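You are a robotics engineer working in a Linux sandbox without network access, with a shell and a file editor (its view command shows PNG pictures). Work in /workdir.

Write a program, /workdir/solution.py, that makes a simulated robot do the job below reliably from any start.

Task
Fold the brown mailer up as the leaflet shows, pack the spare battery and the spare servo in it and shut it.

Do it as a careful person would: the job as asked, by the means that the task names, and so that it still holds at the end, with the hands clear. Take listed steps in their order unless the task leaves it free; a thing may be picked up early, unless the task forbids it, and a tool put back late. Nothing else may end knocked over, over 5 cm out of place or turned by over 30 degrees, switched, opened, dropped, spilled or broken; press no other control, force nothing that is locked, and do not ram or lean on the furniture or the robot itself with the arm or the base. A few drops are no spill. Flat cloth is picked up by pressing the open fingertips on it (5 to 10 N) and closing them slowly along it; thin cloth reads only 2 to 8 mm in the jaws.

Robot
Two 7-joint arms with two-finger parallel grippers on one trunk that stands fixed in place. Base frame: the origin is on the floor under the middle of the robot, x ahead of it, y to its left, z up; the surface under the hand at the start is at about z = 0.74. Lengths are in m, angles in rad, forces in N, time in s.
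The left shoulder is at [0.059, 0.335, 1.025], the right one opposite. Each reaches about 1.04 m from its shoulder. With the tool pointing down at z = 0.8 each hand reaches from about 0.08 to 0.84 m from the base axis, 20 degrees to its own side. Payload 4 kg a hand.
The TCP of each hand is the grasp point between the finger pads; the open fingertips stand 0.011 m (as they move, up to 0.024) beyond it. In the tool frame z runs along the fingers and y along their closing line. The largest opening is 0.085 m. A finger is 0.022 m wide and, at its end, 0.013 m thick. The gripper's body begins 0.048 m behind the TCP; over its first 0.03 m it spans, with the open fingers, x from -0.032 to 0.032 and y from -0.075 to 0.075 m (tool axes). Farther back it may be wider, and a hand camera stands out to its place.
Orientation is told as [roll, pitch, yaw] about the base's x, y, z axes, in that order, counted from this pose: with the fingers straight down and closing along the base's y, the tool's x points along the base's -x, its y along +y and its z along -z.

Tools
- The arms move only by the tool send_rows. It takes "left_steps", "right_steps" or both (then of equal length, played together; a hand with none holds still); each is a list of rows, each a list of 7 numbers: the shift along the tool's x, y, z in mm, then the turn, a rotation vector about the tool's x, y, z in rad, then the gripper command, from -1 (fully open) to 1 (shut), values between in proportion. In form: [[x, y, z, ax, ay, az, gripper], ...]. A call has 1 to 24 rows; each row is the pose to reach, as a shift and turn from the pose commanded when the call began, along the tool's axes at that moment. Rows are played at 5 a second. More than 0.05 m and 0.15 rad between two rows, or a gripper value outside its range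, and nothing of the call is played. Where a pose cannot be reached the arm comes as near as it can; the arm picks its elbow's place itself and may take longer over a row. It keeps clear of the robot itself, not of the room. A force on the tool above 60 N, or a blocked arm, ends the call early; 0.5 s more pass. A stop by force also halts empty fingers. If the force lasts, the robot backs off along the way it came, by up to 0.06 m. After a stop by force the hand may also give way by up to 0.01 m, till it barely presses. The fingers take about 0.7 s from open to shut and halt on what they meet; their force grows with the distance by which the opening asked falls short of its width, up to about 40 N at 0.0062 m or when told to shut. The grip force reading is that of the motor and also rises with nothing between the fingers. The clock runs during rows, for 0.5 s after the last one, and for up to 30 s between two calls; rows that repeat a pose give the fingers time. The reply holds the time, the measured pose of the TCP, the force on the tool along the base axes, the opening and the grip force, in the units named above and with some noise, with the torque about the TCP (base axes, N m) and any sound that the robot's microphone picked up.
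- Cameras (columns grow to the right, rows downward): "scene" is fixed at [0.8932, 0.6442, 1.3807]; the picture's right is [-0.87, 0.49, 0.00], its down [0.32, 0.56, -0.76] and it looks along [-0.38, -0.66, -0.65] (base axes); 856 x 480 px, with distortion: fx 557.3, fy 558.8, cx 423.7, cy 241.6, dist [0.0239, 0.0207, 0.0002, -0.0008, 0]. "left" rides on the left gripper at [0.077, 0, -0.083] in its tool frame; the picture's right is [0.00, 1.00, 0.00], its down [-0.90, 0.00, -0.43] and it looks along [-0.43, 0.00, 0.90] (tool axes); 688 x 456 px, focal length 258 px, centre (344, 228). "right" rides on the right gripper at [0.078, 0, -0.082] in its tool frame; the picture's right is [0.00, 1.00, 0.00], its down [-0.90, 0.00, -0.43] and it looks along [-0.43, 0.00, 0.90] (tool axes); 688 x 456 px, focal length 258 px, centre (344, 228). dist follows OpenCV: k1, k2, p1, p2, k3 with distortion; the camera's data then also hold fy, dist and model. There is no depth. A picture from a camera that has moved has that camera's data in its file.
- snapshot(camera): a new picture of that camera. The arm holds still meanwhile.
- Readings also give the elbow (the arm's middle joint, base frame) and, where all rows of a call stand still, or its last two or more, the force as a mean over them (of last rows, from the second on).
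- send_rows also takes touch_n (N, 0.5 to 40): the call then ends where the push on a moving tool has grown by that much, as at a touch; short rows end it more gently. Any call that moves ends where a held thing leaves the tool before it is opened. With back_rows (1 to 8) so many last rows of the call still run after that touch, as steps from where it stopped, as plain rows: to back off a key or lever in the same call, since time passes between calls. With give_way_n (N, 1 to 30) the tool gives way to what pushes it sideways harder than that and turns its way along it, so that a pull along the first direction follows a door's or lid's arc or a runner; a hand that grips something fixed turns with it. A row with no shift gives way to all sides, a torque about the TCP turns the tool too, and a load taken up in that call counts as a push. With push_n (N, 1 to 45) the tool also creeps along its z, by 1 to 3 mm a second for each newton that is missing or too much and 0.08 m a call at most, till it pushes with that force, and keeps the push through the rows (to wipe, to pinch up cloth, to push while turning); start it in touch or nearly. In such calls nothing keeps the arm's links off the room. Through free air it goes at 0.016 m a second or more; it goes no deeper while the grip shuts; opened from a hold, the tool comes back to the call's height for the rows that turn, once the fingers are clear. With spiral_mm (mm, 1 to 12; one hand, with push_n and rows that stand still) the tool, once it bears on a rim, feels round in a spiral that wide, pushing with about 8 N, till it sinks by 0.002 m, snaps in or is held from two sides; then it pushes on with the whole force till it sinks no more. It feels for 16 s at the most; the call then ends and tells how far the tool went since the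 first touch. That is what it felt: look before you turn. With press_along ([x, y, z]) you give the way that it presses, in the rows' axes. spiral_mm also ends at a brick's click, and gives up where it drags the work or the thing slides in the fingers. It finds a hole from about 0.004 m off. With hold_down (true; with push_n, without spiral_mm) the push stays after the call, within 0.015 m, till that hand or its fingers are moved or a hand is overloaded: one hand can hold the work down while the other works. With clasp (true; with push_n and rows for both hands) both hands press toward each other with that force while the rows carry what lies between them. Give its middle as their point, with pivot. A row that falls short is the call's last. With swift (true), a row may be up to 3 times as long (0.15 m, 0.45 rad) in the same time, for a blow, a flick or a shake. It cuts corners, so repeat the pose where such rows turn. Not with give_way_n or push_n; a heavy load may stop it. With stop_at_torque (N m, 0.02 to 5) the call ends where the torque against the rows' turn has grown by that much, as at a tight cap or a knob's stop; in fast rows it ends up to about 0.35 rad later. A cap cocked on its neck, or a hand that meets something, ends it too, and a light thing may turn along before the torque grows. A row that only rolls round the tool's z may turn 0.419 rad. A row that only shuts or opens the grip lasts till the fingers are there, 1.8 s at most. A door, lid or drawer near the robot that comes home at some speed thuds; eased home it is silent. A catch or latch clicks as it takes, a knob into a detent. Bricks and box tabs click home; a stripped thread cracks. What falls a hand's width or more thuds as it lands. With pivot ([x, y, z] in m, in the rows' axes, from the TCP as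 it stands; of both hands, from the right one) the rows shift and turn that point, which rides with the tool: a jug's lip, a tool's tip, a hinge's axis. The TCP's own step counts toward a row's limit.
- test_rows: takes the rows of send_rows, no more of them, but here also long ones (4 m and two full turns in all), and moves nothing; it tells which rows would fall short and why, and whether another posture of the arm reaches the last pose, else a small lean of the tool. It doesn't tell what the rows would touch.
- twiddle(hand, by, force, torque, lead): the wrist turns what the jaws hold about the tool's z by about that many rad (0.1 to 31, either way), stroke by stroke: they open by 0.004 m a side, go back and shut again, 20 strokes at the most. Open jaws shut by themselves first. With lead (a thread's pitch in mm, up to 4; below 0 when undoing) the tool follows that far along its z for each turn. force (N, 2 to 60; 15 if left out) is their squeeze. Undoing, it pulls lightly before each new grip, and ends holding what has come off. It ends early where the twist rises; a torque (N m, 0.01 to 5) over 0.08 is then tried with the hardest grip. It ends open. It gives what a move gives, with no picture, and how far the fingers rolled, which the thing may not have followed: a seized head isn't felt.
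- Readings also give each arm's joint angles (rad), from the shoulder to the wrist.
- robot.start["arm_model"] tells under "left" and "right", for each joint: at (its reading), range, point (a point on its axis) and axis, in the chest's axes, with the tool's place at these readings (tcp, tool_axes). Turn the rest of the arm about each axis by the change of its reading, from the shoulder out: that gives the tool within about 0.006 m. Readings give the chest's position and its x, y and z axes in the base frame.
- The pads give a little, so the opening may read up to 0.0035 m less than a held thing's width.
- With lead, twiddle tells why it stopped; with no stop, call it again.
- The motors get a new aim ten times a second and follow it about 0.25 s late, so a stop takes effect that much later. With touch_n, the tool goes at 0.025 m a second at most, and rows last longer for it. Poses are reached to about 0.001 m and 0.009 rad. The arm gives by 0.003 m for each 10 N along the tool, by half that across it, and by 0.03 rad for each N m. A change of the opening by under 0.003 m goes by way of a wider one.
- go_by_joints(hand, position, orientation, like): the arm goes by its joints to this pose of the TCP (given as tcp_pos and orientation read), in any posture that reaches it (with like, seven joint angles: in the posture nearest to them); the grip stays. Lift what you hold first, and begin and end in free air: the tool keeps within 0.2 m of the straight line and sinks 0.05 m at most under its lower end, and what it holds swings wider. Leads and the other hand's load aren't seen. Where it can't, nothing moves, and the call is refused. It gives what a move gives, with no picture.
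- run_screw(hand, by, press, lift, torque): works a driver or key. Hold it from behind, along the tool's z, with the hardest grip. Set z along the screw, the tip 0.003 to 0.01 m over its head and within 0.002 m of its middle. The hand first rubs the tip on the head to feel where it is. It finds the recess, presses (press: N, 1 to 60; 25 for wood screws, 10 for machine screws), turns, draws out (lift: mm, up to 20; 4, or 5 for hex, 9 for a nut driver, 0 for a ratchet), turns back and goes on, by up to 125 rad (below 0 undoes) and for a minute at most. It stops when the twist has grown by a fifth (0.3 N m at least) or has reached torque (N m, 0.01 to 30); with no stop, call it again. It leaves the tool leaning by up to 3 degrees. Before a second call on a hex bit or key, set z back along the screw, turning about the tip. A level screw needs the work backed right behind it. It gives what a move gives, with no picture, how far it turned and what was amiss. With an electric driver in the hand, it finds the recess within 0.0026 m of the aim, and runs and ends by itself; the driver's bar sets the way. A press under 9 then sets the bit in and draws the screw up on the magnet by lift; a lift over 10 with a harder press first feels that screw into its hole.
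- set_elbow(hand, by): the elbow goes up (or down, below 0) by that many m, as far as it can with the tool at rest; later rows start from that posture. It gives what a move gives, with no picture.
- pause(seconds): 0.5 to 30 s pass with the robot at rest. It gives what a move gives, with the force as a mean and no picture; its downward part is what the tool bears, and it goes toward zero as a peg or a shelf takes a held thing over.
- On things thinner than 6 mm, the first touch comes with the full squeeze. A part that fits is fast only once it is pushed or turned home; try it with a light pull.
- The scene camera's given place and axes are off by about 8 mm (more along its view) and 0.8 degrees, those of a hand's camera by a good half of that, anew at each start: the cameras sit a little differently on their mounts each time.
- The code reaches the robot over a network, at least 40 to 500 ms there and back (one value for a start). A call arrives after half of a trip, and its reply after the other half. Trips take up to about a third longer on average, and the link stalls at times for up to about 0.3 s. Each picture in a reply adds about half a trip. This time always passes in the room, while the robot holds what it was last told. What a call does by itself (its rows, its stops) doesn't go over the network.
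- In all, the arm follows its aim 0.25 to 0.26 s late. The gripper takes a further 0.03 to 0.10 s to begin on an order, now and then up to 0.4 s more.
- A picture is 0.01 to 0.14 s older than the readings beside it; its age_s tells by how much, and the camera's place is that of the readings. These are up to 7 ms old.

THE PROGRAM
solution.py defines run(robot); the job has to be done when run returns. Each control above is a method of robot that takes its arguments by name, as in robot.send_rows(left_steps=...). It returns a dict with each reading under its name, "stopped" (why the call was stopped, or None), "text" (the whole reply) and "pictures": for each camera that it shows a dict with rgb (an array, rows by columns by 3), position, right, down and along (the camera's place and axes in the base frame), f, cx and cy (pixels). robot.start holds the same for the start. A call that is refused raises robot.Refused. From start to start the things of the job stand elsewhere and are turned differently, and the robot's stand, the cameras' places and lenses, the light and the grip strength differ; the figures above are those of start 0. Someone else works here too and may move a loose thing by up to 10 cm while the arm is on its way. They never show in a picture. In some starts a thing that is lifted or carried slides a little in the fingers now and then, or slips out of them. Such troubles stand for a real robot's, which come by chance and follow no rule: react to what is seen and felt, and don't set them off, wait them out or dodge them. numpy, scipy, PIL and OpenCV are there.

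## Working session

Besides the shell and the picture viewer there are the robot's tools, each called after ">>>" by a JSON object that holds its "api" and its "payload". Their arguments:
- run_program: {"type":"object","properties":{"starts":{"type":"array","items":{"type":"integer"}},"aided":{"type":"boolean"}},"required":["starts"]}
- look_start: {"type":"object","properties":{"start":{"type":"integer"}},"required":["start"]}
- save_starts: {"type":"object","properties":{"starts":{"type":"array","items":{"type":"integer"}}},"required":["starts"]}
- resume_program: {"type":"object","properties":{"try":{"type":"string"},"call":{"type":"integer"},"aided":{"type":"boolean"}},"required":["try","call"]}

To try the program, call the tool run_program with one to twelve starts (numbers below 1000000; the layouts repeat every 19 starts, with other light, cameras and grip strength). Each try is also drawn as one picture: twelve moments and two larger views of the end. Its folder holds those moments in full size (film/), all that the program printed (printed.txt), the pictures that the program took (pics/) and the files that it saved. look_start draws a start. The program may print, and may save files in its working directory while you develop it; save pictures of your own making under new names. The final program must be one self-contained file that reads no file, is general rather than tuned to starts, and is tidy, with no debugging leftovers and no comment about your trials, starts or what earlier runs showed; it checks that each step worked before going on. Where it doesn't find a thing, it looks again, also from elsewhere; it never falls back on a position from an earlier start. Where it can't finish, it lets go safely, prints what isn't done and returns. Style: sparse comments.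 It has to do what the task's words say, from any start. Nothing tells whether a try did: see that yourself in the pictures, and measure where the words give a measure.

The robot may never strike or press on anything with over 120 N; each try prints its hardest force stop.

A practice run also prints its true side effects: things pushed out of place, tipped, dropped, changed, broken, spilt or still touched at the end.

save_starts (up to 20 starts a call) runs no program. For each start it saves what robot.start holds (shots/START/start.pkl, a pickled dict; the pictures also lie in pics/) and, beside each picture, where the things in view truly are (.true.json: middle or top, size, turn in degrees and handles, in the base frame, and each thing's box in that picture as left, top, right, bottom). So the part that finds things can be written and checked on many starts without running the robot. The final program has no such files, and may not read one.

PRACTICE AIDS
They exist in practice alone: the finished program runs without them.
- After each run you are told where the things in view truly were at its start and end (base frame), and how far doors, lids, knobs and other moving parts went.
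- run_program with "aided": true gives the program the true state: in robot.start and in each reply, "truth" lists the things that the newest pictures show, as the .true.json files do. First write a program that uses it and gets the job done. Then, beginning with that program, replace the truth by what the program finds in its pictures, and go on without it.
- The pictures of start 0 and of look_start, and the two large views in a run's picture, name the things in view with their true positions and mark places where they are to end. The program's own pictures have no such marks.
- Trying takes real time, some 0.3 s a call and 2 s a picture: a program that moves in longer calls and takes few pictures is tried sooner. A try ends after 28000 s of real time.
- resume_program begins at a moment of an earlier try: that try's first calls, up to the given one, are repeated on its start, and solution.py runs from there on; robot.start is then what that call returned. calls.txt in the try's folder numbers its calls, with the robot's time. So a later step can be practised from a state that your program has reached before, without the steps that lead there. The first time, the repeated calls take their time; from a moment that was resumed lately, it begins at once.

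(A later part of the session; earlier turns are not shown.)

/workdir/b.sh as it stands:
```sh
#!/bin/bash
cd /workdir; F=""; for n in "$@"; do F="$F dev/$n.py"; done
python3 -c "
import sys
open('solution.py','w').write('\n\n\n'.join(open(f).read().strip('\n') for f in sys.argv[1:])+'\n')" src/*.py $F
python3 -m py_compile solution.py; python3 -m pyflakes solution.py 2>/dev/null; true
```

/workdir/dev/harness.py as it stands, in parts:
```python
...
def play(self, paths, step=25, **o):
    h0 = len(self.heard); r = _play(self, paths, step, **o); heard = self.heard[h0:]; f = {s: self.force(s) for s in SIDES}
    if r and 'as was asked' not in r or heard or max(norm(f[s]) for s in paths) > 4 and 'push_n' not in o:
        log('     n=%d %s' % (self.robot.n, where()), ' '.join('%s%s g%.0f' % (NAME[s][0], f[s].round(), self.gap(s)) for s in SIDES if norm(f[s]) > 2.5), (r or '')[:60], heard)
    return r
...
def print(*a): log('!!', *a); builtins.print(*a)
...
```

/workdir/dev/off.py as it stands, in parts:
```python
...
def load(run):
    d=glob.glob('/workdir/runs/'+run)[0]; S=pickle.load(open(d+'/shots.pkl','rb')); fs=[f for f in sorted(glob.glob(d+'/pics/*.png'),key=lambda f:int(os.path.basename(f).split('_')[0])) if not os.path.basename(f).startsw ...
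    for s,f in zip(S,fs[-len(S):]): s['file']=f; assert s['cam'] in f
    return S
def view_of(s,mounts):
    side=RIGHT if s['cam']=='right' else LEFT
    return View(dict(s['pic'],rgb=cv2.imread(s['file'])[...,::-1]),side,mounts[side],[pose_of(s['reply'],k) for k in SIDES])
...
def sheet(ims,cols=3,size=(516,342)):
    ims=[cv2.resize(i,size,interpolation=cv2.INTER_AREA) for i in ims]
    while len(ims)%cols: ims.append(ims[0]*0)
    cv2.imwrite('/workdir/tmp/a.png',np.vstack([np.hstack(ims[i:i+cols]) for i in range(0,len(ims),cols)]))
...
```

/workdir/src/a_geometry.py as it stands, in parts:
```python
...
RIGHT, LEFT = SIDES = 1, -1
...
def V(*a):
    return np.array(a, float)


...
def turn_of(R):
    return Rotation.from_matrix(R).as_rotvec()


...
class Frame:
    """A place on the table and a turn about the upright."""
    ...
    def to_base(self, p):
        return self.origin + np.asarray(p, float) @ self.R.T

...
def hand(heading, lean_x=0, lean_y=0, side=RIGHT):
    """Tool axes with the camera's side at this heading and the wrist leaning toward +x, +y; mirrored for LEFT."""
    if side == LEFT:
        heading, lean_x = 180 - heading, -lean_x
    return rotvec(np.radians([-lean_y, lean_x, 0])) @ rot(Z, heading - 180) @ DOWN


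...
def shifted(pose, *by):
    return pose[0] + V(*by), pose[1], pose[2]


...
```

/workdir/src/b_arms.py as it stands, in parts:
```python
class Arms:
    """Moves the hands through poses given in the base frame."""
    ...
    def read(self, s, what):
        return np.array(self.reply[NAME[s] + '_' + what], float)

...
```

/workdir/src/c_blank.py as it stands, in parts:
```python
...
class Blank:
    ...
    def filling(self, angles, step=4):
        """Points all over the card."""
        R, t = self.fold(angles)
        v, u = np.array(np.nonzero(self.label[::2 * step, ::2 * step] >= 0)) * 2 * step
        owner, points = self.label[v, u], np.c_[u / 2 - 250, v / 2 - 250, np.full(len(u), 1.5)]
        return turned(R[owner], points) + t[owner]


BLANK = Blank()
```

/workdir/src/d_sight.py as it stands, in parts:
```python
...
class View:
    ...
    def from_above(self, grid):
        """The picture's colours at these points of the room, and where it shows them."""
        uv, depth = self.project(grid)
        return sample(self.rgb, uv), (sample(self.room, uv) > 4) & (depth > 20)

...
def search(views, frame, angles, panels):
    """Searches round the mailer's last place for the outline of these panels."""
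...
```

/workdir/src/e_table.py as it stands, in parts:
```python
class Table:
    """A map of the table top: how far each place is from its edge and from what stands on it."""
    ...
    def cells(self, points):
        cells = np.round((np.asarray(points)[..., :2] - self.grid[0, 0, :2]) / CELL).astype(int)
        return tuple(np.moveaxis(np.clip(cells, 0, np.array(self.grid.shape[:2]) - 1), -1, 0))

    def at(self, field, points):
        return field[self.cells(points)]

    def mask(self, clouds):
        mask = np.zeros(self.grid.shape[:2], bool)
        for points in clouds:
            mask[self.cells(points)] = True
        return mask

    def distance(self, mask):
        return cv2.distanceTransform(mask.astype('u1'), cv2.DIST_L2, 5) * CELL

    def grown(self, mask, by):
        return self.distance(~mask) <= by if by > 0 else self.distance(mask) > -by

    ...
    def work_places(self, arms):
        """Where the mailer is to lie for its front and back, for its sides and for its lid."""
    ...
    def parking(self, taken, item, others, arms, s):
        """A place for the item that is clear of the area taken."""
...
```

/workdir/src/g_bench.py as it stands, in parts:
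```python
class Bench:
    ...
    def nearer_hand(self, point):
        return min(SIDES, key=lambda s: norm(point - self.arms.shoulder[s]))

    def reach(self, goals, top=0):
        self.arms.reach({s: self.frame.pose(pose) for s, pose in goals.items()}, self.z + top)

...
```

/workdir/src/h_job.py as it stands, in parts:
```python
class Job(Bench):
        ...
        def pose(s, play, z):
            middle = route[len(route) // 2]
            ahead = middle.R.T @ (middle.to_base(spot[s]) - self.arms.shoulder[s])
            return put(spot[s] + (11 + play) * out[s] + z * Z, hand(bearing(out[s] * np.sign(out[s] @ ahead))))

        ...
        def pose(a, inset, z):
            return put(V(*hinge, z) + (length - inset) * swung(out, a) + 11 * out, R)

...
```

View /workdir/runs/069_start76/film.png

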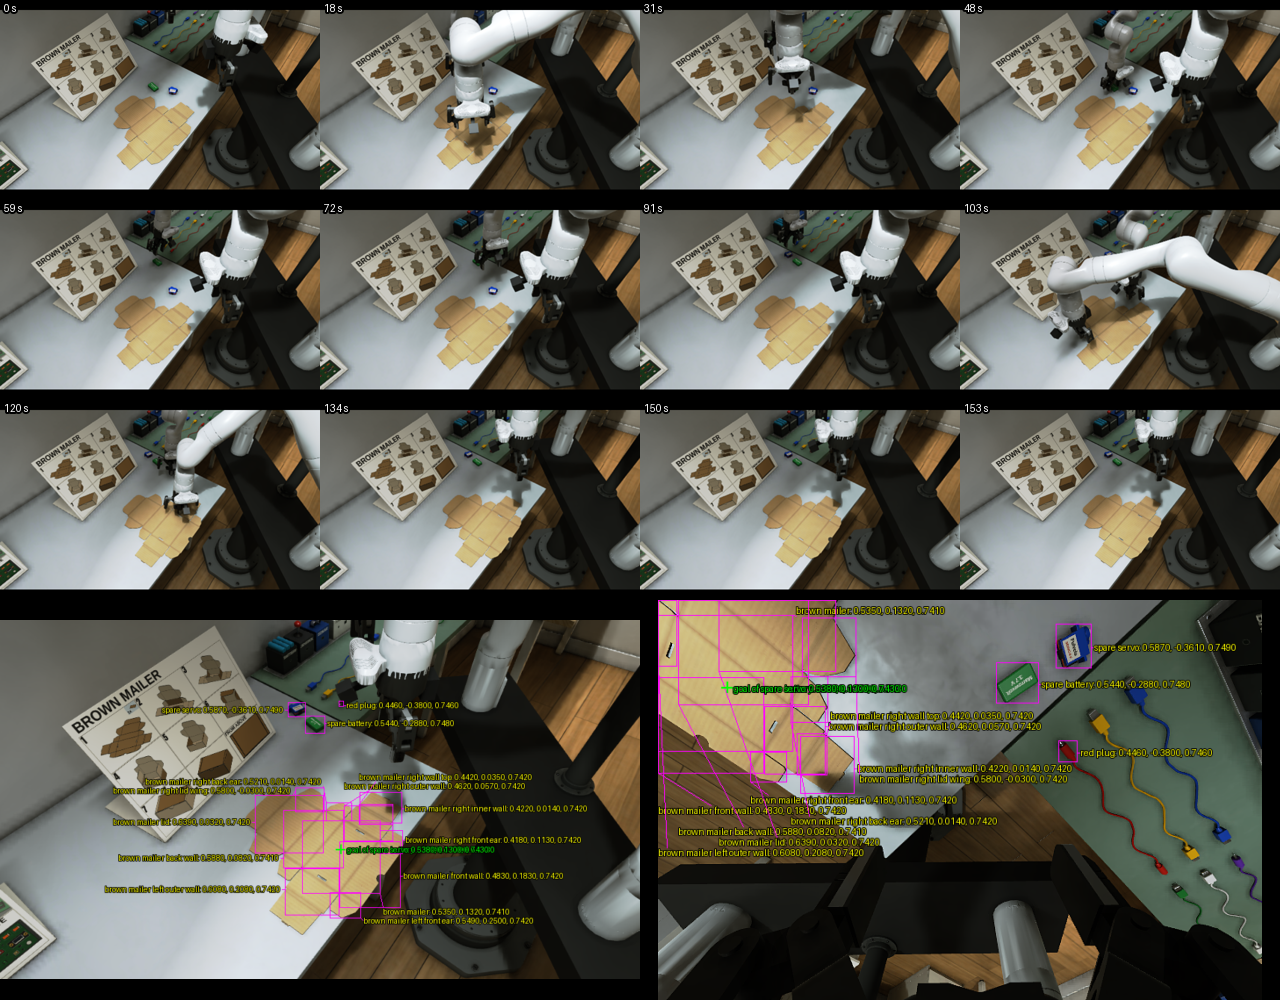

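View /workdir/runs/069_start85/film.png

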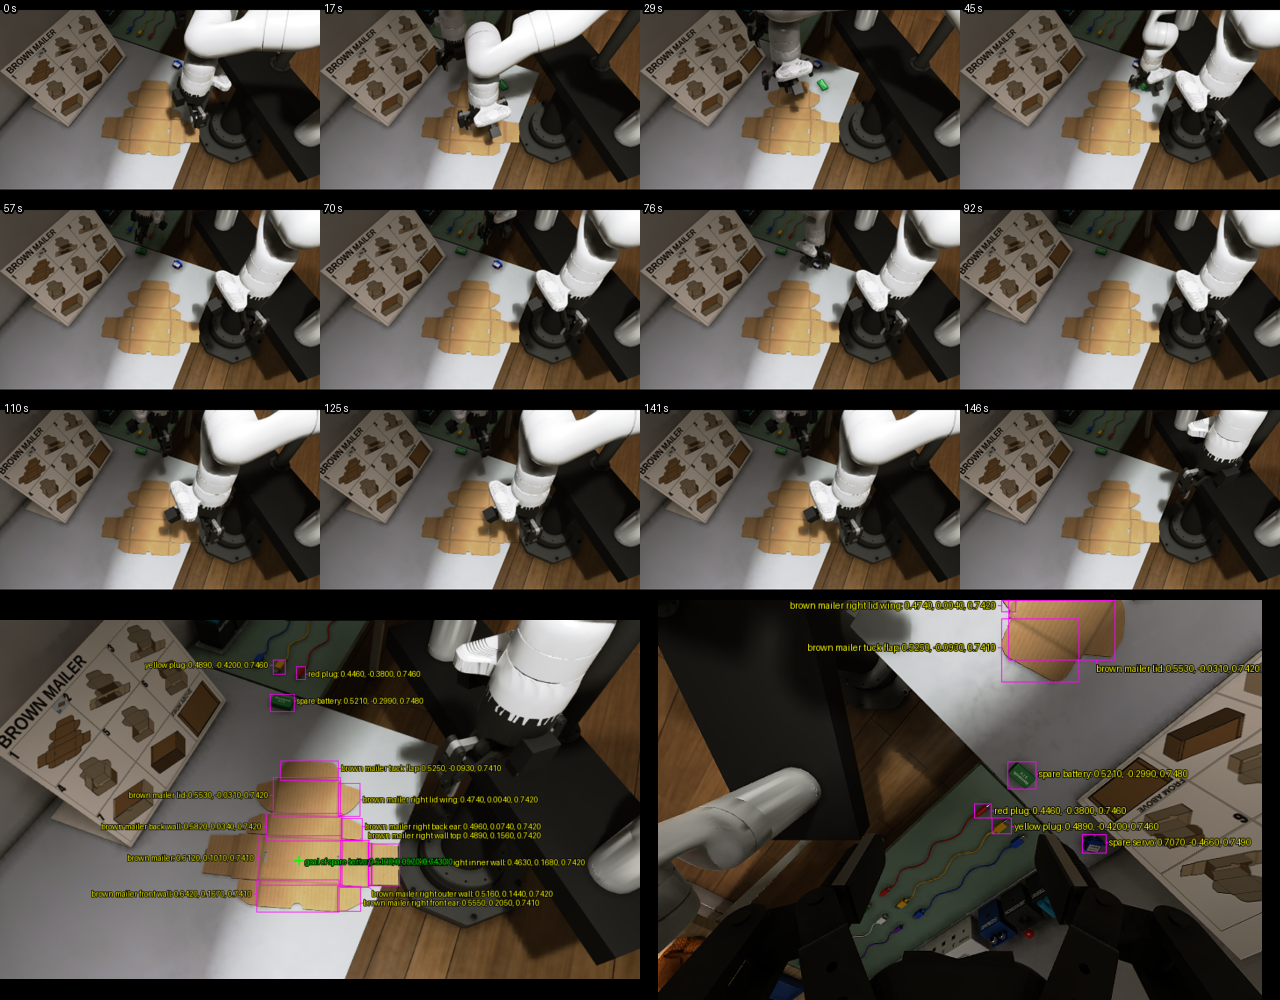

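```bash
cd /workdir && python3 - <<'E'
import re
for run in ('069_start76',):
    t=open('runs/%s/replies.txt'%run).read().split('--- ')[1:]
    for b in t:
        h=b.split('\n')[0]; g=lambda k:(re.search(k+r': (.*)',b) or [0,''])[1]
        print(h[:3],h.split(']')[-1][:50].ljust(50),'L',g('left_tcp_pos'),g('left_orientation'),g('left_ft_force'),'R',g('right_tcp_pos'),g('right_orientation'))
E
head -c 1200 runs/069_start76/calls.txt
```

```text
1 f  send_rows {'right_steps': 4, 'left_steps': 4}     L [0.43, 0.1809, 1.0897] [0.0, 0.0, 0.0] [-0.3, 0.4, 0.5] R [0.4311, -0.1206, 1.0905] [-0.004, -0.004, -0.004]
4 f  send_rows {'right_steps': 24, 'left_steps': 24}   L [0.5097, 0.2312, 1.0894] [0.0, -0.003, -3.138] [-0.6, 0.2, 0.5] R [0.5104, -0.1105, 1.09] [-0.002, -0.004, 3.136]
5 f  send_rows {'right_steps': 2, 'left_steps': 2}     L [0.5091, 0.2323, 1.0387] [0.0, -0.003, -3.141] [-0.3, -0.6, 0.4] R [0.5099, -0.1109, 1.0392] [-0.001, -0.003, 3.14]
8 f  send_rows {'right_steps': 15, 'left_steps': 15}   L [0.6224, 0.2309, 0.9404] [-0.002, 0.0, -1.571] [0.7, 0.2, 0.0] R [0.6218, -0.0086, 0.9395] [-0.002, 0.002, 1.569]
11   send_rows {'left_steps': 8, 'right_steps': 8}     L [0.61, 0.1247, 0.7905] [-0.002, -0.001, -1.566] [-0.7, 0.4, 0.7] R [0.6202, -0.0871, 0.9382] [-0.002, 0.002, 1.569]
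12   send_rows {'left_steps': 23, 'touch_n': 3}        L [0.6103, 0.1256, 0.7668] [-0.002, -0.001, -1.567] [0.8, 0.1, 0.6] R [0.6203, -0.0871, 0.9382] [-0.002, 0.002, 1.569]
13   pause {'seconds': 0.5}                            L [0.6103, 0.1256, 0.7669] [-0.002, -0.001, -1.567] [-0.1, -0.7, 0.2] R [0.6203, -0.0871, 0.9382] [-0.002, 0.002, 1.569]
14   send_rows {'left_steps': 7}                       L [0.6099, 0.1256, 0.827] [0.0, -0.001, -1.567] [0.6, 0.0, 1.1] R [0.6203, -0.0871, 0.9382] [-0.002, 0.002, 1.569]
17   send_rows {'right_steps': 5, 'left_steps': 5}     L [0.6092, 0.1263, 0.9954] [0.0, -0.001, -1.566] [0.0, 0.0, 0.6] R [0.6198, -0.0872, 0.9823] [-0.003, 0.002, 1.569]
18   send_rows {'right_steps': 14, 'left_steps': 14}   L [0.5206, 0.2501, 1.0299] [0.004, 0.002, 3.142] [0.6, 1.0, -1.0] R [0.5186, -0.0474, 1.0278] [0.0, 0.009, 3.138]
21   send_rows {'right_steps': 18, 'left_steps': 18}   L [0.4305, 0.2695, 1.0496] [0.003, 0.002, -3.142] [-0.5, -0.2, -0.1] R [0.5916, -0.1426, 0.8748] [0.002, -0.002, -1.4]
23   send_rows {'right_steps': 6}                      L [0.4306, 0.2694, 1.0496] [0.003, 0.002, -3.142] [0.6, -0.3, 0.0] R [0.5748, -0.0864, 0.8856] [-0.003, -0.143, -0.992]
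24   send_rows {'right_steps': 4}                      L [0.4305, 0.2694, 1.0497] [0.003, 0.002, -3.142] [-0.2, -0.1, 0.5] R [0.5837, -0.098, 0.789] [-0.004, -0.143, -0.993]
25   send_rows {'right_steps': 5, 'touch_n': 5}        L [0.4305, 0.2694, 1.0496] [0.003, 0.002, -3.142] [0.4, -0.4, 0.0] R [0.5836, -0.1006, 0.7673] [-0.004, -0.141, -0.993]
26   send_rows {'right_steps': 4}                      L [0.4305, 0.2694, 1.0496] [0.003, 0.002, -3.142] [0.2, 0.4, 0.1] R [0.5849, -0.1006, 0.7678] [-0.004, -0.141, -0.993]
27   send_rows {'right_steps': 2}                      L [0.4305, 0.2694, 1.0496] [0.003, 0.002, -3.142] [0.6, 0.6, -0.2] R [0.5828, -0.098, 0.7927] [-0.004, -0.141, -0.993]
28   send_rows {'right_steps': 7}                      L [0.4306, 0.2691, 1.0497] [0.003, 0.002, -3.142] [-0.2, -0.8, 1.0] R [0.5414, -0.2833, 0.7928] [-0.004, -0.143, -0.993]
29   send_rows {'right_steps': 1}                      L [0.4305, 0.2695, 1.0497] [0.003, 0.002, -3.142] [-0.1, 0.1, 0.2] R [0.5408, -0.2822, 0.7817] [0.0, -0.145, -0.995]
30   send_rows {'right_steps': 6, 'touch_n': 4}        L [0.4305, 0.2695, 1.0496] [0.003, 0.002, -3.142] [-0.5, 0.3, 0.3] R [0.541, -0.2843, 0.7679] [0.0, -0.145, -0.995]
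31   send_rows {'right_steps': 8}                      L [0.4305, 0.2694, 1.0496] [0.003, 0.002, -3.142] [-0.2, 0.3, 1.1] R [0.5361, -0.2746, 0.8424] [0.002, -0.147, -0.995]
32   send_rows {'right_steps': 4}                      L [0.4306, 0.2694, 1.0496] [0.003, 0.002, -3.142] [0.1, 0.2, 1.3] R [0.5365, -0.2753, 0.9924] [0.002, -0.145, -0.995]
33   send_rows {'right_steps': 18, 'left_steps': 18}   L [0.5203, 0.249, 1.0302] [0.003, 0.002, -3.142] [-0.4, 0.3, 0.0] R [0.5211, -0.0503, 1.0292] [0.002, -0.005, 3.138]
36   send_rows {'right_steps': 18, 'left_steps': 18}   L [0.4301, 0.2701, 1.0513] [0.003, 0.002, -3.142] [-0.1, -0.3, -0.2] R [0.5022, -0.1117, 0.8781] [-0.002, 0.003, -1.398]
38   send_rows {'right_steps': 6}                      L [0.4301, 0.27, 1.0515] [0.003, 0.002, -3.142] [0.0, -0.1, -0.1] R [0.5036, -0.0405, 0.8877] [0.0, -0.14, -1.885]
39   send_rows {'right_steps': 4}                      L [0.43, 0.27, 1.0515] [0.003, 0.002, -3.142] [0.3, -1.0, -0.1] R [0.498, -0.0551, 0.7904] [0.0, -0.14, -1.881]
40   send_rows {'right_steps': 5, 'touch_n': 5}        L [0.4301, 0.27, 1.0515] [0.003, 0.002, -3.142] [0.8, 0.2, 0.0] R [0.498, -0.0558, 0.7691] [0.0, -0.138, -1.881]
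41   send_rows {'right_steps': 4}                      L [0.43, 0.27, 1.0515] [0.003, 0.002, -3.142] [0.5, -0.2, 0.3] R [0.4979, -0.056, 0.7693] [0.002, -0.14, -1.883]
42   send_rows {'right_steps': 2}                      L [0.4301, 0.27, 1.0515] [0.003, 0.002, -3.142] [0.0, -1.0, -0.1] R [0.4987, -0.0538, 0.7954] [0.0, -0.138, -1.883]
43   send_rows {'right_steps': 10}                     L [0.4301, 0.2699, 1.0515] [0.003, 0.002, -3.142] [0.5, 0.5, -0.2] R [0.5788, -0.3513, 0.7923] [0.002, -0.143, -1.103]
44   send_rows {'right_steps': 1}                      L [0.43, 0.27, 1.0515] [0.003, 0.002, -3.142] [-0.7, -0.3, -0.5] R [0.5791, -0.3491, 0.7812] [0.002, -0.143, -1.103]
45   send_rows {'right_steps': 6, 'touch_n': 4}        L [0.43, 0.27, 1.0515] [0.003, 0.002, -3.142] [-0.2, 1.1, -0.7] R [0.5789, -0.3489, 0.7691] [0.002, -0.143, -1.103]
46   send_rows {'right_steps': 8}                      L [0.4301, 0.27, 1.0514] [0.003, 0.002, -3.142] [-0.1, -0.4, -0.1] R [0.5743, -0.3404, 0.8442] [0.003, -0.143, -1.105]
47   send_rows {'right_steps': 4}                      L [0.4301, 0.27, 1.0514] [0.003, 0.002, -3.142] [-0.2, -0.1, -0.5] R [0.5759, -0.3409, 0.9915] [0.0, -0.138, -1.101]
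48   send_rows {'right_steps': 18, 'left_steps': 18}   L [0.5211, 0.2494, 1.0323] [0.003, 0.002, -3.142] [-0.9, 0.3, -0.8] R [0.5206, -0.0532, 1.0326] [-0.005, -0.002, -3.14]
51   send_rows {'right_steps': 16, 'left_steps': 16}   L [0.7408, 0.1783, 0.8106] [0.0, -0.002, -2.493] [-1.2, -0.2, -0.4] R [0.5257, 0.0113, 0.8122] [-0.004, -0.004, -2.489]
54   send_rows {'right_steps': 24, 'left_steps': 24}   L [0.6664, 0.1112, 0.7668] [0.005, 0.002, -2.423] [1.7, 0.1, 2.7] R [0.4755, -0.0547, 0.7655] [-0.002, 0.0, -2.419]
55   send_rows {'right_steps': 24, 'left_steps': 24}   L [0.5752, 0.1414, 0.7667] [0.005, -0.003, -1.711] [0.3, 0.7, 1.9] R [0.5399, -0.1091, 0.7651] [-0.004, 0.0, -1.709]
56   send_rows {'right_steps': 22, 'left_steps': 22}   L [0.4833, 0.0653, 0.7671] [0.0, 0.0, -1.574] [0.4, 0.4, 0.2] R [0.4816, -0.1872, 0.7653] [-0.002, 0.004, -1.569]
57   send_rows {'right_steps': 7, 'left_steps': 7}     L [0.4837, 0.0733, 0.8566] [0.004, -0.002, -1.573] [0.2, 0.0, 0.0] R [0.4833, -0.1945, 0.8553] [0.0, 0.004, -1.569]
60   send_rows {'right_steps': 8}                      L [0.4837, 0.0731, 0.8562] [0.002, -0.002, -1.573] [0.2, 0.1, 0.6] R [0.4836, -0.1957, 0.9271] [0.0, 0.004, -1.567]
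61   send_rows {'left_steps': 8}                       L [0.4842, 0.0736, 0.9267] [0.004, -0.002, -1.573] [-0.3, -0.2, -0.9] R [0.4836, -0.1956, 0.9269] [-0.002, 0.004, -1.567]
62   send_rows {'right_steps': 2, 'left_steps': 2}     L [0.4838, 0.0743, 0.9946] [0.004, -0.002, -1.571] [-0.1, -0.9, -0.2] R [0.4833, -0.1946, 0.9932] [-0.002, 0.005, -1.569]
63   send_rows {'right_steps': 13, 'left_steps': 13}   L [0.4547, 0.0898, 1.0297] [0.0, -0.003, -3.138] [0.4, -0.2, -0.4] R [0.4549, -0.2098, 1.0283] [-0.002, -0.004, 3.138]
66   send_rows {'right_steps': 8}                      L [0.4542, 0.0897, 1.0297] [0.0, -0.003, -3.14] [0.2, -0.1, 0.0] R [0.4548, -0.2092, 1.0962] [-0.002, -0.003, 3.142]
67   send_rows {'left_steps': 8}                       L [0.4547, 0.0903, 1.1003] [0.0, -0.002, -3.138] [0.3, 0.0, -0.2] R [0.4549, -0.2091, 1.0959] [0.0, -0.005, 3.142]
68   send_rows {'right_steps': 4, 'left_steps': 4}     L [0.4542, 0.0887, 1.0291] [0.0, -0.005, -3.14] [-0.7, -0.9, -0.1] R [0.4558, -0.2119, 1.0311] [0.002, 0.0, 3.14]
71   send_rows {'right_steps': 8}                      L [0.4544, 0.0887, 1.0295] [0.0, -0.003, -3.14] [-0.8, 0.4, 0.0] R [0.4547, -0.2104, 1.1012] [0.0, 0.001, 3.14]
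72   send_rows {'left_steps': 8}                       L [0.4547, 0.0906, 1.0996] [0.0, -0.002, -3.138] [1.1, -0.3, 0.0] R [0.4547, -0.2107, 1.1006] [0.002, 0.0, 3.14]
73   send_rows {'right_steps': 4, 'left_steps': 4}     L [0.4559, 0.0897, 1.0294] [0.0, -0.004, 3.135] [0.2, 0.0, -0.2] R [0.4543, -0.2095, 1.0284] [0.002, -0.002, 3.14]
1 1.6 s send_rows
2 1.8 s snapshot
3 2.2 s snapshot
4 8.1 s send_rows
5 9.4 s send_rows
6 9.6 s snapshot
7 10.0 s snapshot
8 17.5 s send_rows
9 17.7 s snapshot
10 18.1 s snapshot
11 20.9 s send_rows
12 24.3 s send_rows
13 25.6 s pause
14 27.7 s send_rows
15 28.1 s snapshot
16 28.5 s snapshot
17 31.0 s send_rows
18 34.7 s send_rows
19 35.0 s snapshot
20 35.3 s snapshot
21 41.1 s send_rows
22 41.4 s snapshot
23 44.6 s send_rows
24 46.2 s send_rows
25 48.0 s send_rows
26 50.1 s send_rows
27 51.3 s send_rows
28 53.5 s send_rows
29 54.5 s send_rows
30 56.7 s send_rows
31 59.3 s send_rows
32 60.8 s send_rows
33 65.3 s send_rows
34 65.6 s snapshot
35 65.9 s snapshot
36 72.0 s send_rows
37 72.2 s snapshot
38 75.6 s send_rows
39 77.2 s send_rows
40 78.9 s send_rows
41 81.0 s send_rows
42 82.2 s send_rows
43 85.1 s send_rows
44 86.2 s send_rows
45 88.4 s send_rows
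46 91.0 s send_rows
47 92.5 s send_rows
48 97.0 s send_rows
49 97.2 s snapshot
50 97.6 s snapshot
51 103.2 s send_rows
52 103.4 s snapshot
53 103.7 s snapshot
54 109.5 s send_rows
55 115.0 s send_rows
56 120.2 s send_rows
57 122.3 s send_rows
58 122.5 s snapshot
59 122.9 s snapshot
60 126.6 s send_rows
61 129.0 s send_rows
62 130.3
```

```bash
cd /workdir && cat > dev/e30.py <<'E'
def run(robot):
    arms = Arms(robot); rng = np.random.default_rng(1); out = []
    def go(kind, paths, **o):
        r = arms.play(paths, 48, **o)
        for s in SIDES:
            out.append((kind, s, s in paths, arms.aim[s], arms.pose(s), arms.reply['clock'], r))
    base = {s: (V(480, -s * 200, 950), hand(0), 40) for s in SIDES}
    arms.reach(base)
    for i in range(14):
        goal = {s: (base[s][0] + rng.uniform(-1, 1, 3) * (110, 70, 50), hand(s * rng.uniform(-70, 70), *rng.uniform(-12, 12, 2)), 40) for s in SIDES}
        go('far', {s: [goal[s]] for s in SIDES})
        go('near', {s: [shifted(goal[s], 0, 0, -20)] for s in SIDES})
        go('tiny', {s: [shifted(goal[s], 0, 0, -23)] for s in SIDES})
        go('still', {s: [shifted(goal[s], 0, 0, -23)] * 2 for s in SIDES})
        go('touch', {RIGHT: [shifted(goal[RIGHT], 0, 0, -33)]}, touch_n=10)
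        go('base', {s: [base[s]] for s in SIDES})
    pickle.dump(out, open('err.pkl', 'wb'))
E
./b.sh probe e30
```

```text
(no output)
```

>>> {"api": "run_program", "payload": {"starts": [77,79], "aided": true}}

```text
start 77: the program ran to its end; ended at 112 s after 86 calls; force stops 0; side effects: none; picture: runs/070_start77/film.png
truly, at the start (base frame, m): brown mailer middle [0.347, 0.021, 0.741], turned -122.0 degrees; spare battery middle [0.392, -0.21, 0.748], turned -49.0 degrees; brown mailer inside top [0.35, 0.019, 0.743], turned -122.0 degrees; spare servo middle [0.307, -0.292, 0.749], turned -175.0 degrees; brown mailer left back ear middle [0.458, 0.063, 0.741], turned to 0.0 degrees (shut 90.0, open 0.0); brown mailer left outer wall middle [0.403, 0.11, 0.741], turned to -0.0 degrees (shut 90.0, open 0.0); brown mailer left wall top middle [0.419, 0.135, 0.741], turned to -0.0 degrees (shut 90.0, open 0.0); brown mailer left inner wall middle [0.434, 0.16, 0.741], turned to -0.0 degrees (shut 90.0, open 0.0); brown mailer left lid wing middle [0.515, 0.017, 0.741], turned to 0.0 degrees (shut 90.0, open 0.0); brown mailer back wall middle [0.409, -0.018, 0.741], turned to -0.0 degrees (shut 90.0, open 0.0); brown mailer left front ear middle [0.337, 0.14, 0.741], turned to -0.0 degrees (shut 90.0, open 0.0); brown mailer lid middle [0.469, -0.056, 0.741], turned to -0.0 degrees (shut 90.0, open 0.0); red plug middle [0.584, -0.453, 0.746], turned 0.0 degrees; brown mailer front wall middle [0.285, 0.06, 0.741], turned to 0.0 degrees (shut 90.0, open 0.0); brown mailer tuck flap middle [0.526, -0.092, 0.741], turned to -0.0 degrees (shut 90.0, open 0.0); yellow plug middle [0.643, -0.451, 0.746], turned 0.0 degrees
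truly, at the end (base frame, m): brown mailer middle [0.347, 0.021, 0.741], turned -122.0 degrees; spare battery middle [0.392, -0.21, 0.748], turned -49.0 degrees; brown mailer inside top [0.35, 0.019, 0.743], turned -122.0 degrees; spare servo middle [0.307, -0.292, 0.749], turned -175.0 degrees; brown mailer left inner wall middle [0.434, 0.16, 0.741], turned to -0.0 degrees (shut 90.0, open 0.0); brown mailer left wall top middle [0.419, 0.135, 0.741], turned to -0.0 degrees (shut 90.0, open 0.0); brown mailer right lid wing middle [0.423, -0.128, 0.741], turned to 0.0 degrees (shut 90.0, open 0.0); brown mailer tuck flap middle [0.526, -0.092, 0.741], turned to -0.0 degrees (shut 90.0, open 0.0); brown mailer left outer wall middle [0.403, 0.11, 0.741], turned to -0.0 degrees (shut 90.0, open 0.0); brown mailer left back ear middle [0.458, 0.063, 0.741], turned to 0.0 degrees (shut 90.0, open 0.0); brown mailer lid middle [0.469, -0.056, 0.741], turned to -0.0 degrees (shut 90.0, open 0.0); brown mailer left front ear middle [0.337, 0.14, 0.741], turned to -0.0 degrees (shut 90.0, open 0.0); brown mailer right back ear middle [0.357, -0.097, 0.741], turned to 0.0 degrees (shut 90.0, open 0.0); brown mailer left lid wing middle [0.515, 0.017, 0.741], turned to 0.0 degrees (shut 90.0, open 0.0); brown mailer back wall middle [0.409, -0.018, 0.741], turned to -0.0 degrees (shut 90.0, open 0.0); brown mailer right outer wall middle [0.291, -0.067, 0.741], turned to -0.0 degrees (shut 90.0, open 0.0)
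truly, parts that move: brown mailer left back ear turns from 90 (shut) to 0 (open) degrees: 0 at the start, 0 to 0 on the way, 0 at the end; brown mailer left outer wall turns from 90 (shut) to 0 (open) degrees: -0 at the start, -0 to -0 on the way, -0 at the end; brown mailer left wall top turns from 90 (shut) to 0 (open) degrees: -0 at the start, -0 to -0 on the way, -0 at the end; brown mailer left inner wall turns from 90 (shut) to 0 (open) degrees: -0 at the start, -0 to -0 on the way, -0 at the end; brown mailer left lid wing turns from 90 (shut) to 0 (open) degrees: 0 at the start, 0 to 0 on the way, 0 at the end; brown mailer back wall turns from 90 (shut) to 0 (open) degrees: -0 at the start, -0 to -0 on the way, -0 at the end; brown mailer left front ear turns from 90 (shut) to 0 (open) degrees: -0 at the start, -0 to -0 on the way, -0 at the end; brown mailer lid turns from 90 (shut) to 0 (open) degrees: -0 at the start, -0 to -0 on the way, -0 at the end

start 79: the program ran to its end; ended at 129 s after 86 calls; force stops 0; side effects: none; picture: runs/070_start79/film.png
truly, at the start (base frame, m): brown mailer middle [0.369, 0.219, 0.741], turned -114.0 degrees; spare battery middle [0.471, 0.016, 0.748], turned -103.0 degrees; brown mailer inside top [0.372, 0.218, 0.743], turned -114.0 degrees; spare servo middle [0.285, -0.054, 0.749], turned -134.0 degrees; brown mailer left inner wall middle [0.435, 0.369, 0.741], turned to -0.0 degrees (shut 90.0, open 0.0); mailer leaflet middle [0.675, 0.263, 0.873], turned -71.0 degrees; brown mailer left wall top middle [0.424, 0.342, 0.741], turned to -0.0 degrees (shut 90.0, open 0.0); brown mailer right inner wall middle [0.302, 0.07, 0.741], turned to -0.0 degrees (shut 90.0, open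 0.0); brown mailer right back ear middle [0.395, 0.104, 0.741], turned to 0.0 degrees (shut 90.0, open 0.0); brown mailer right wall top middle [0.314, 0.096, 0.741], turned to -0.0 degrees (shut 90.0, open 0.0); plug-in relay middle [0.348, 0.617, 0.755], turned -97.0 degrees; brown mailer right lid wing middle [0.466, 0.082, 0.741], turned to 0.0 degrees (shut 90.0, open 0.0); brown mailer right outer wall middle [0.326, 0.123, 0.741], turned to -0.0 degrees (shut 90.0, open 0.0); brown mailer left outer wall middle [0.411, 0.315, 0.741], turned to -0.0 degrees (shut 90.0, open 0.0); brown mailer left back ear middle [0.473, 0.277, 0.741], turned to 0.0 degrees (shut 90.0, open 0.0); brown mailer left lid wing middle [0.536, 0.239, 0.741], turned to 0.0 degrees (shut 90.0, open 0.0)
truly, at the end (base frame, m): brown mailer middle [0.369, 0.219, 0.741], turned -114.0 degrees; spare battery middle [0.471, 0.016, 0.748], turned -103.0 degrees; brown mailer inside top [0.372, 0.218, 0.743], turned -114.0 degrees; spare servo middle [0.285, -0.054, 0.749], turned -134.0 degrees; brown mailer back wall middle [0.436, 0.19, 0.741], turned to -0.0 degrees (shut 90.0, open 0.0); brown mailer lid middle [0.501, 0.161, 0.741], turned to -0.0 degrees (shut 90.0, open 0.0); brown mailer left lid wing middle [0.536, 0.239, 0.741], turned to 0.0 degrees (shut 90.0, open 0.0); brown mailer left back ear middle [0.473, 0.277, 0.741], turned to 0.0 degrees (shut 90.0, open 0.0); brown mailer tuck flap middle [0.562, 0.133, 0.741], turned to -0.0 degrees (shut 90.0, open 0.0); mailer leaflet middle [0.675, 0.263, 0.873], turned -71.0 degrees; brown mailer right lid wing middle [0.466, 0.082, 0.741], turned to 0.0 degrees (shut 90.0, open 0.0); brown mailer right back ear middle [0.395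, 0.104, 0.741], turned to 0.0 degrees (shut 90.0, open 0.0); brown mailer left outer wall middle [0.411, 0.315, 0.741], turned to -0.0 degrees (shut 90.0, open 0.0); red plug middle [0.584, -0.303, 0.746], turned 0.0 degrees; brown mailer left wall top middle [0.424, 0.342, 0.741], turned to -0.0 degrees (shut 90.0, open 0.0); brown mailer right outer wall middle [0.326, 0.123, 0.741], turned to -0.0 degrees (shut 90.0, open 0.0)
truly, parts that move: brown mailer left inner wall turns from 90 (shut) to 0 (open) degrees: -0 at the start, -0 to -0 on the way, -0 at the end; brown mailer left wall top turns from 90 (shut) to 0 (open) degrees: -0 at the start, -0 to -0 on the way, -0 at the end; brown mailer right inner wall turns from 90 (shut) to 0 (open) degrees: -0 at the start, -0 to -0 on the way, -0 at the end; brown mailer right back ear turns from 90 (shut) to 0 (open) degrees: 0 at the start, 0 to 0 on the way, 0 at the end; brown mailer right wall top turns from 90 (shut) to 0 (open) degrees: -0 at the start, -0 to -0 on the way, -0 at the end; brown mailer right lid wing turns from 90 (shut) to 0 (open) degrees: 0 at the start, 0 to 0 on the way, 0 at the end; brown mailer right outer wall turns from 90 (shut) to 0 (open) degrees: -0 at the start, -0 to -0 on the way, -0 at the end; brown mailer left outer wall turns from 90 (shut) to 0 (open) degrees: -0 at the start, -0 to -0 on the way, -0 at the end
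```

```bash
cd /workdir && cat > tmp/er.py <<'E'
exec(open('/workdir/dev/off.py').read())
np.set_printoptions(precision=2)
for run in glob.glob('/workdir/runs/070_*'):
    D=pickle.load(open(run+'/err.pkl','rb'))
    for s in SIDES:
        d=[x for x in D if x[1]==s]
        e=np.array([np.r_[x[4][0]-x[3][0],turn_of(x[4][1]@x[3][1].T)*1000] for x in d]); kinds=[x[0] for x in d]
        print(run[-2:],s,'mean',e.mean(0),'sd',e.std(0))
        for k in ('far','near','tiny','still','touch','base'):
            i=np.array([j for j,kk in enumerate(kinds) if kk==k and j>0])
            print('   ',k.ljust(6),'sd',e[i].std(0),' step sd',(e[i]-e[i-1]).std(0),'corr %.2f'%np.corrcoef((e[i]-e.mean(0))[:,:3].ravel(),(e[i-1]-e.mean(0))[:,:3].ravel())[0,1])
    if run.endswith('79'):
        for x,k in zip(e[:30],kinds): print(k,x)
E
python3 tmp/er.py
```

```text
77 1 mean [-0.5  -0.08  0.12 -0.9   0.81  0.33] sd [0.92 0.91 0.95 2.38 2.58 2.45]
    far    sd [0.92 0.61 0.86 2.09 2.51 1.77]  step sd [1.45 0.97 1.11 2.77 4.14 4.51] corr 0.14
    near   sd [0.83 0.84 0.97 2.52 2.49 1.99]  step sd [0.7  0.91 0.83 1.09 2.42 2.08] corr 0.53
    tiny   sd [0.9  0.85 1.13 2.49 1.95 2.02]  step sd [0.49 0.54 0.76 0.96 1.04 0.91] corr 0.77
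    still  sd [0.86 0.82 1.01 2.52 2.07 2.07]  step sd [0.07 0.1  0.17 0.64 0.71 0.09] corr 0.98
    touch  sd [0.78 1.13 0.75 2.3  2.41 2.01]  step sd [0.97 0.95 0.77 0.63 0.9  0.12] corr 0.50
    base   sd [1.09 0.92 0.85 2.34 3.09 3.92]  step sd [0.89 1.43 1.34 3.68 3.22 3.91] corr 0.11
77 -1 mean [-0.05  0.06 -0.03  0.29 -0.63  1.01] sd [0.88 0.7  0.77 2.06 2.49 2.14]
    far    sd [0.66 0.65 0.94 2.02 2.53 2.6 ]  step sd [1.08 0.82 1.42 2.84 5.47 3.4 ] corr 0.08
    near   sd [0.84 0.85 0.77 2.14 2.07 1.66]  step sd [0.95 0.95 0.74 1.01 1.51 2.53] corr 0.38
    tiny   sd [0.83 0.67 0.54 1.98 2.11 1.81]  step sd [0.6  0.66 0.57 0.76 0.95 1.1 ] corr 0.67
    still  sd [0.82 0.66 0.68 1.95 2.17 1.78]  step sd [0.08 0.14 0.29 0.72 0.59 0.52] corr 0.96
    touch  sd [0.82 0.66 0.7  1.95 2.17 1.78]  step sd [0.03 0.03 0.07 0.   0.   0.  ] corr 1.00
    base   sd [1.02 0.63 0.94 1.85 3.49 2.32]  step sd [1.21 0.91 1.1  2.46 3.53 2.36] corr 0.07
79 1 mean [ 0.31 -0.58  0.3  -1.05 -0.89  0.69] sd [0.72 0.55 0.56 2.32 2.16 2.58]
    far    sd [0.83 0.46 0.74 2.42 2.17 2.61]  step sd [1.22 0.97 0.94 3.21 3.73 3.84] corr -0.03
    near   sd [0.68 0.52 0.66 2.3  1.88 2.69]  step sd [0.52 0.61 0.47 1.74 1.   3.21] corr 0.65
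    tiny   sd [0.56 0.42 0.33 2.28 1.96 2.47]  step sd [0.31 0.41 0.6  0.89 0.85 0.98] corr 0.68
    still  sd [0.56 0.44 0.39 2.27 1.98 2.44]  step sd [0.07 0.07 0.32 0.72 0.4  0.51] corr 0.91
    touch  sd [0.75 0.43 0.58 2.58 1.91 2.56]  step sd [0.59 0.47 0.66 1.14 0.63 0.34] corr 0.44
    base   sd [0.84 0.85 0.57 2.07 2.71 2.59]  step sd [0.79 0.87 0.71 3.84 3.4  3.14] corr 0.33
79 -1 mean [-0.04 -0.15 -0.15 -0.41 -0.46  0.04] sd [0.58 0.62 0.49 1.84 2.47 2.13]
    far    sd [0.48 0.72 0.37 1.71 2.39 1.98]  step sd [0.46 1.2  0.69 2.94 3.47 2.94] corr -0.07
    near   sd [0.73 0.7  0.58 1.73 2.17 2.07]  step sd [0.84 0.69 0.57 1.24 1.65 2.54] corr 0.35
    tiny   sd [0.47 0.53 0.38 1.73 2.35 2.07]  step sd [0.51 0.57 0.68 0.94 1.48 0.26] corr 0.50
    still  sd [0.51 0.54 0.44 1.77 2.39 2.33]  step sd [0.11 0.06 0.25 0.85 1.07 0.7 ] corr 0.94
    touch  sd [0.51 0.53 0.42 1.76 2.47 2.19]  step sd [0.03 0.05 0.06 0.53 0.32 0.53] corr 0.99
    base   sd [0.55 0.67 0.59 2.19 2.48 2.15]  step sd [0.67 0.65 0.6  2.94 3.   3.4 ] corr 0.32
far [ 0.81 -0.09 -0.36  0.66 -2.2   0.69]
near [ 1.01 -0.49  0.54 -1.98 -3.22 -1.19]
tiny [ 0.91 -0.19 -0.06  0.65 -2.2  -1.31]
still [ 0.91 -0.19  0.24 -0.15 -4.03 -1.2 ]
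touch [ 0.91 -0.19  0.14 -0.15 -4.03 -1.2 ]
base [ 0.1   0.3  -0.2  -0.   -2.   -1.59]
far [ 0.24 -0.52  0.36 -2.85  0.54  0.86]
near [ 0.94 -0.82  0.66 -4.21  0.9  -1.04]
tiny [ 0.64 -0.82  0.06 -4.21  0.9  -1.04]
still [ 0.84 -0.82  0.36 -4.21  0.9  -1.04]
touch [ 0.84 -0.82  0.26 -4.21  0.9  -1.04]
base [ 0.7   0.7   0.5  -2.    0.   -1.59]
far [ 0.36 -0.12  0.15 -0.51  0.55 -0.59]
near [-0.34 -0.62 -0.05 -0.83  3.36  3.27]
tiny [ 0.16 -1.22  0.15 -2.07  1.79  3.26]
still [ 0.06 -1.12  0.45 -2.07  1.79  3.26]
touch [ 0.06 -1.12  0.35 -2.07  1.79  3.26]
base [ 0.2  -1.2   1.7   2.   -5.   -1.59]
far [-0.55 -0.81 -0.29  2.09  0.86  2.72]
near [ 0.05 -0.11 -0.39  2.09  0.86  2.72]
tiny [-0.15 -0.01 -0.89  2.09  0.86  2.72]
still [-0.05 -0.01 -0.49  2.09  0.86  2.72]
touch [-0.05  0.09 -0.59  2.09  0.86  2.72]
base [ 0.   -0.1   0.6  -0.   -2.   -1.59]
far [-0.49  0.08 -0.02  0.66  0.76 -1.52]
near [-0.09 -0.02 -0.32  0.19  2.93  0.7 ]
tiny [-0.09  0.18  0.08 -0.59  2.3   0.7 ]
still [-0.19  0.18  0.08 -0.59  2.3   2.7 ]
touch [-0.19  0.18 -0.02 -0.59  2.3   2.7 ]
base [-0.3   0.5   0.1  -2.    4.    0.41]
```

```bash
cd /workdir
cat > tmp/tm.py <<'E'
"tm.py RUN..: table map, taken area and parking spots"
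exec(open('/workdir/dev/off.py').read())
import zlib,base64
def state(run,k=1):
    return pickle.loads(zlib.decompress(base64.b64decode(open(glob.glob('/workdir/runs/'+run)[0]+'/state%d.txt'%k).read().split()[1])))[1]
def job_of(run):
    S=load(run); st=state(run); start=pickle.load(open('/workdir/shots/%d/start.pkl'%(int(run.split('start')[1])%19),'rb'))
    class Rb: pass
    rb=Rb(); rb.start=start; j=Job(rb); j.mount=st['mount']; j.z=st['z']; j.frame=Frame(*st['frame']); j.items=st['items']
    views=[view_of(s,j.mount) for s in S[:6]]; j.table=Table(views,j.frame,list(j.items.values())); j.places=j.table.work_places(j.arms)
    return j,views
def ortho(j,views):
    g=j.table.grid; m=[v.from_above(g) for v in views]; im=sum(r*s[...,None] for r,s in m)/np.maximum(sum(s for r,s in m),1)[...,None]
    return (255*(im[...,::-1]/255)**.7).astype('u1')
def draw(j,views,masks=(),pts=()):
    k=3; im=cv2.resize(ortho(j,views),None,fx=k,fy=k)
    for m,c in [(j.table.inside>0,(0,255,255)),(j.table.clear>0,(0,0,255)),*masks]:
        cv2.drawContours(im,cv2.findContours(cv2.resize(m.astype('u1'),None,fx=k,fy=k),cv2.RETR_LIST,cv2.CHAIN_APPROX_NONE)[0],-1,c,1)
    for p,c in pts: i,jj=j.table.cells(p); cv2.circle(im,(int(jj*k+1),int(i*k+1)),18,c,2)
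    return im[::-1,::-1]
if __name__=='__main__':
    ims=[]
    for run in sys.argv[1:]:
        j,views=job_of(run); filling=BLANK.filling({},8); near=np.vstack([filling[filling[:,1]<100],j.SIDE_ROOM]); outline=np.vstack([filling,j.FLAT_ROOM])
        route=j.table.route(j.frame,j.places[0],outline); later=j.table.route(j.places[0],j.places[1],near)
        taken=j.table.grown(j.table.mask([f.to_base(outline) for f in route]+[f.to_base(near) for f in later]),6); pts=[]
        for item,spot in j.items.items():
            if j.table.at(j.table.distance(~taken),spot)<38:
                p=j.table.parking(taken,spot,[q for o,q in j.items.items() if o!=item],j.arms,j.nearer_hand(spot)); j.items[item]=p; pts.append((p,(255,0,0)))
                print(run,item,p,'inside %.0f clear %.0f room %.0f'%tuple(j.table.at(f,p) for f in (j.table.inside,j.table.clear,j.table.distance(~taken))))
        ims.append(draw(j,views,[(taken,(0,255,0))],pts))
    sheet(ims,2 if len(ims)<5 else 3,(700,522) if len(ims)<5 else (480,358))
E
python3 tmp/tm.py 069_start85 069_start76 067_start66 067_start57
```

```text
069_start85 battery [ 520.  -300.   751.8] inside 39 clear 84 room 55
069_start85 servo [ 700.  -476.   751.8] inside 42 clear 74 room 288
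069_start76 battery [ 544.  -288.   751.9] inside 65 clear 122 room 58
069_start76 servo [ 588.  -364.   751.9] inside 42 clear 106 room 145
067_start66 servo [ 520.  -300.   751.9] inside 39 clear 84 room 55
067_start66 battery [ 636.  -424.   751.9] inside 34 clear 64 room 221
067_start57 battery [ 540.  -288.   751.8] inside 62 clear 123 room 55
067_start57 servo [ 588.  -364.   751.8] inside 42 clear 108 room 145
```

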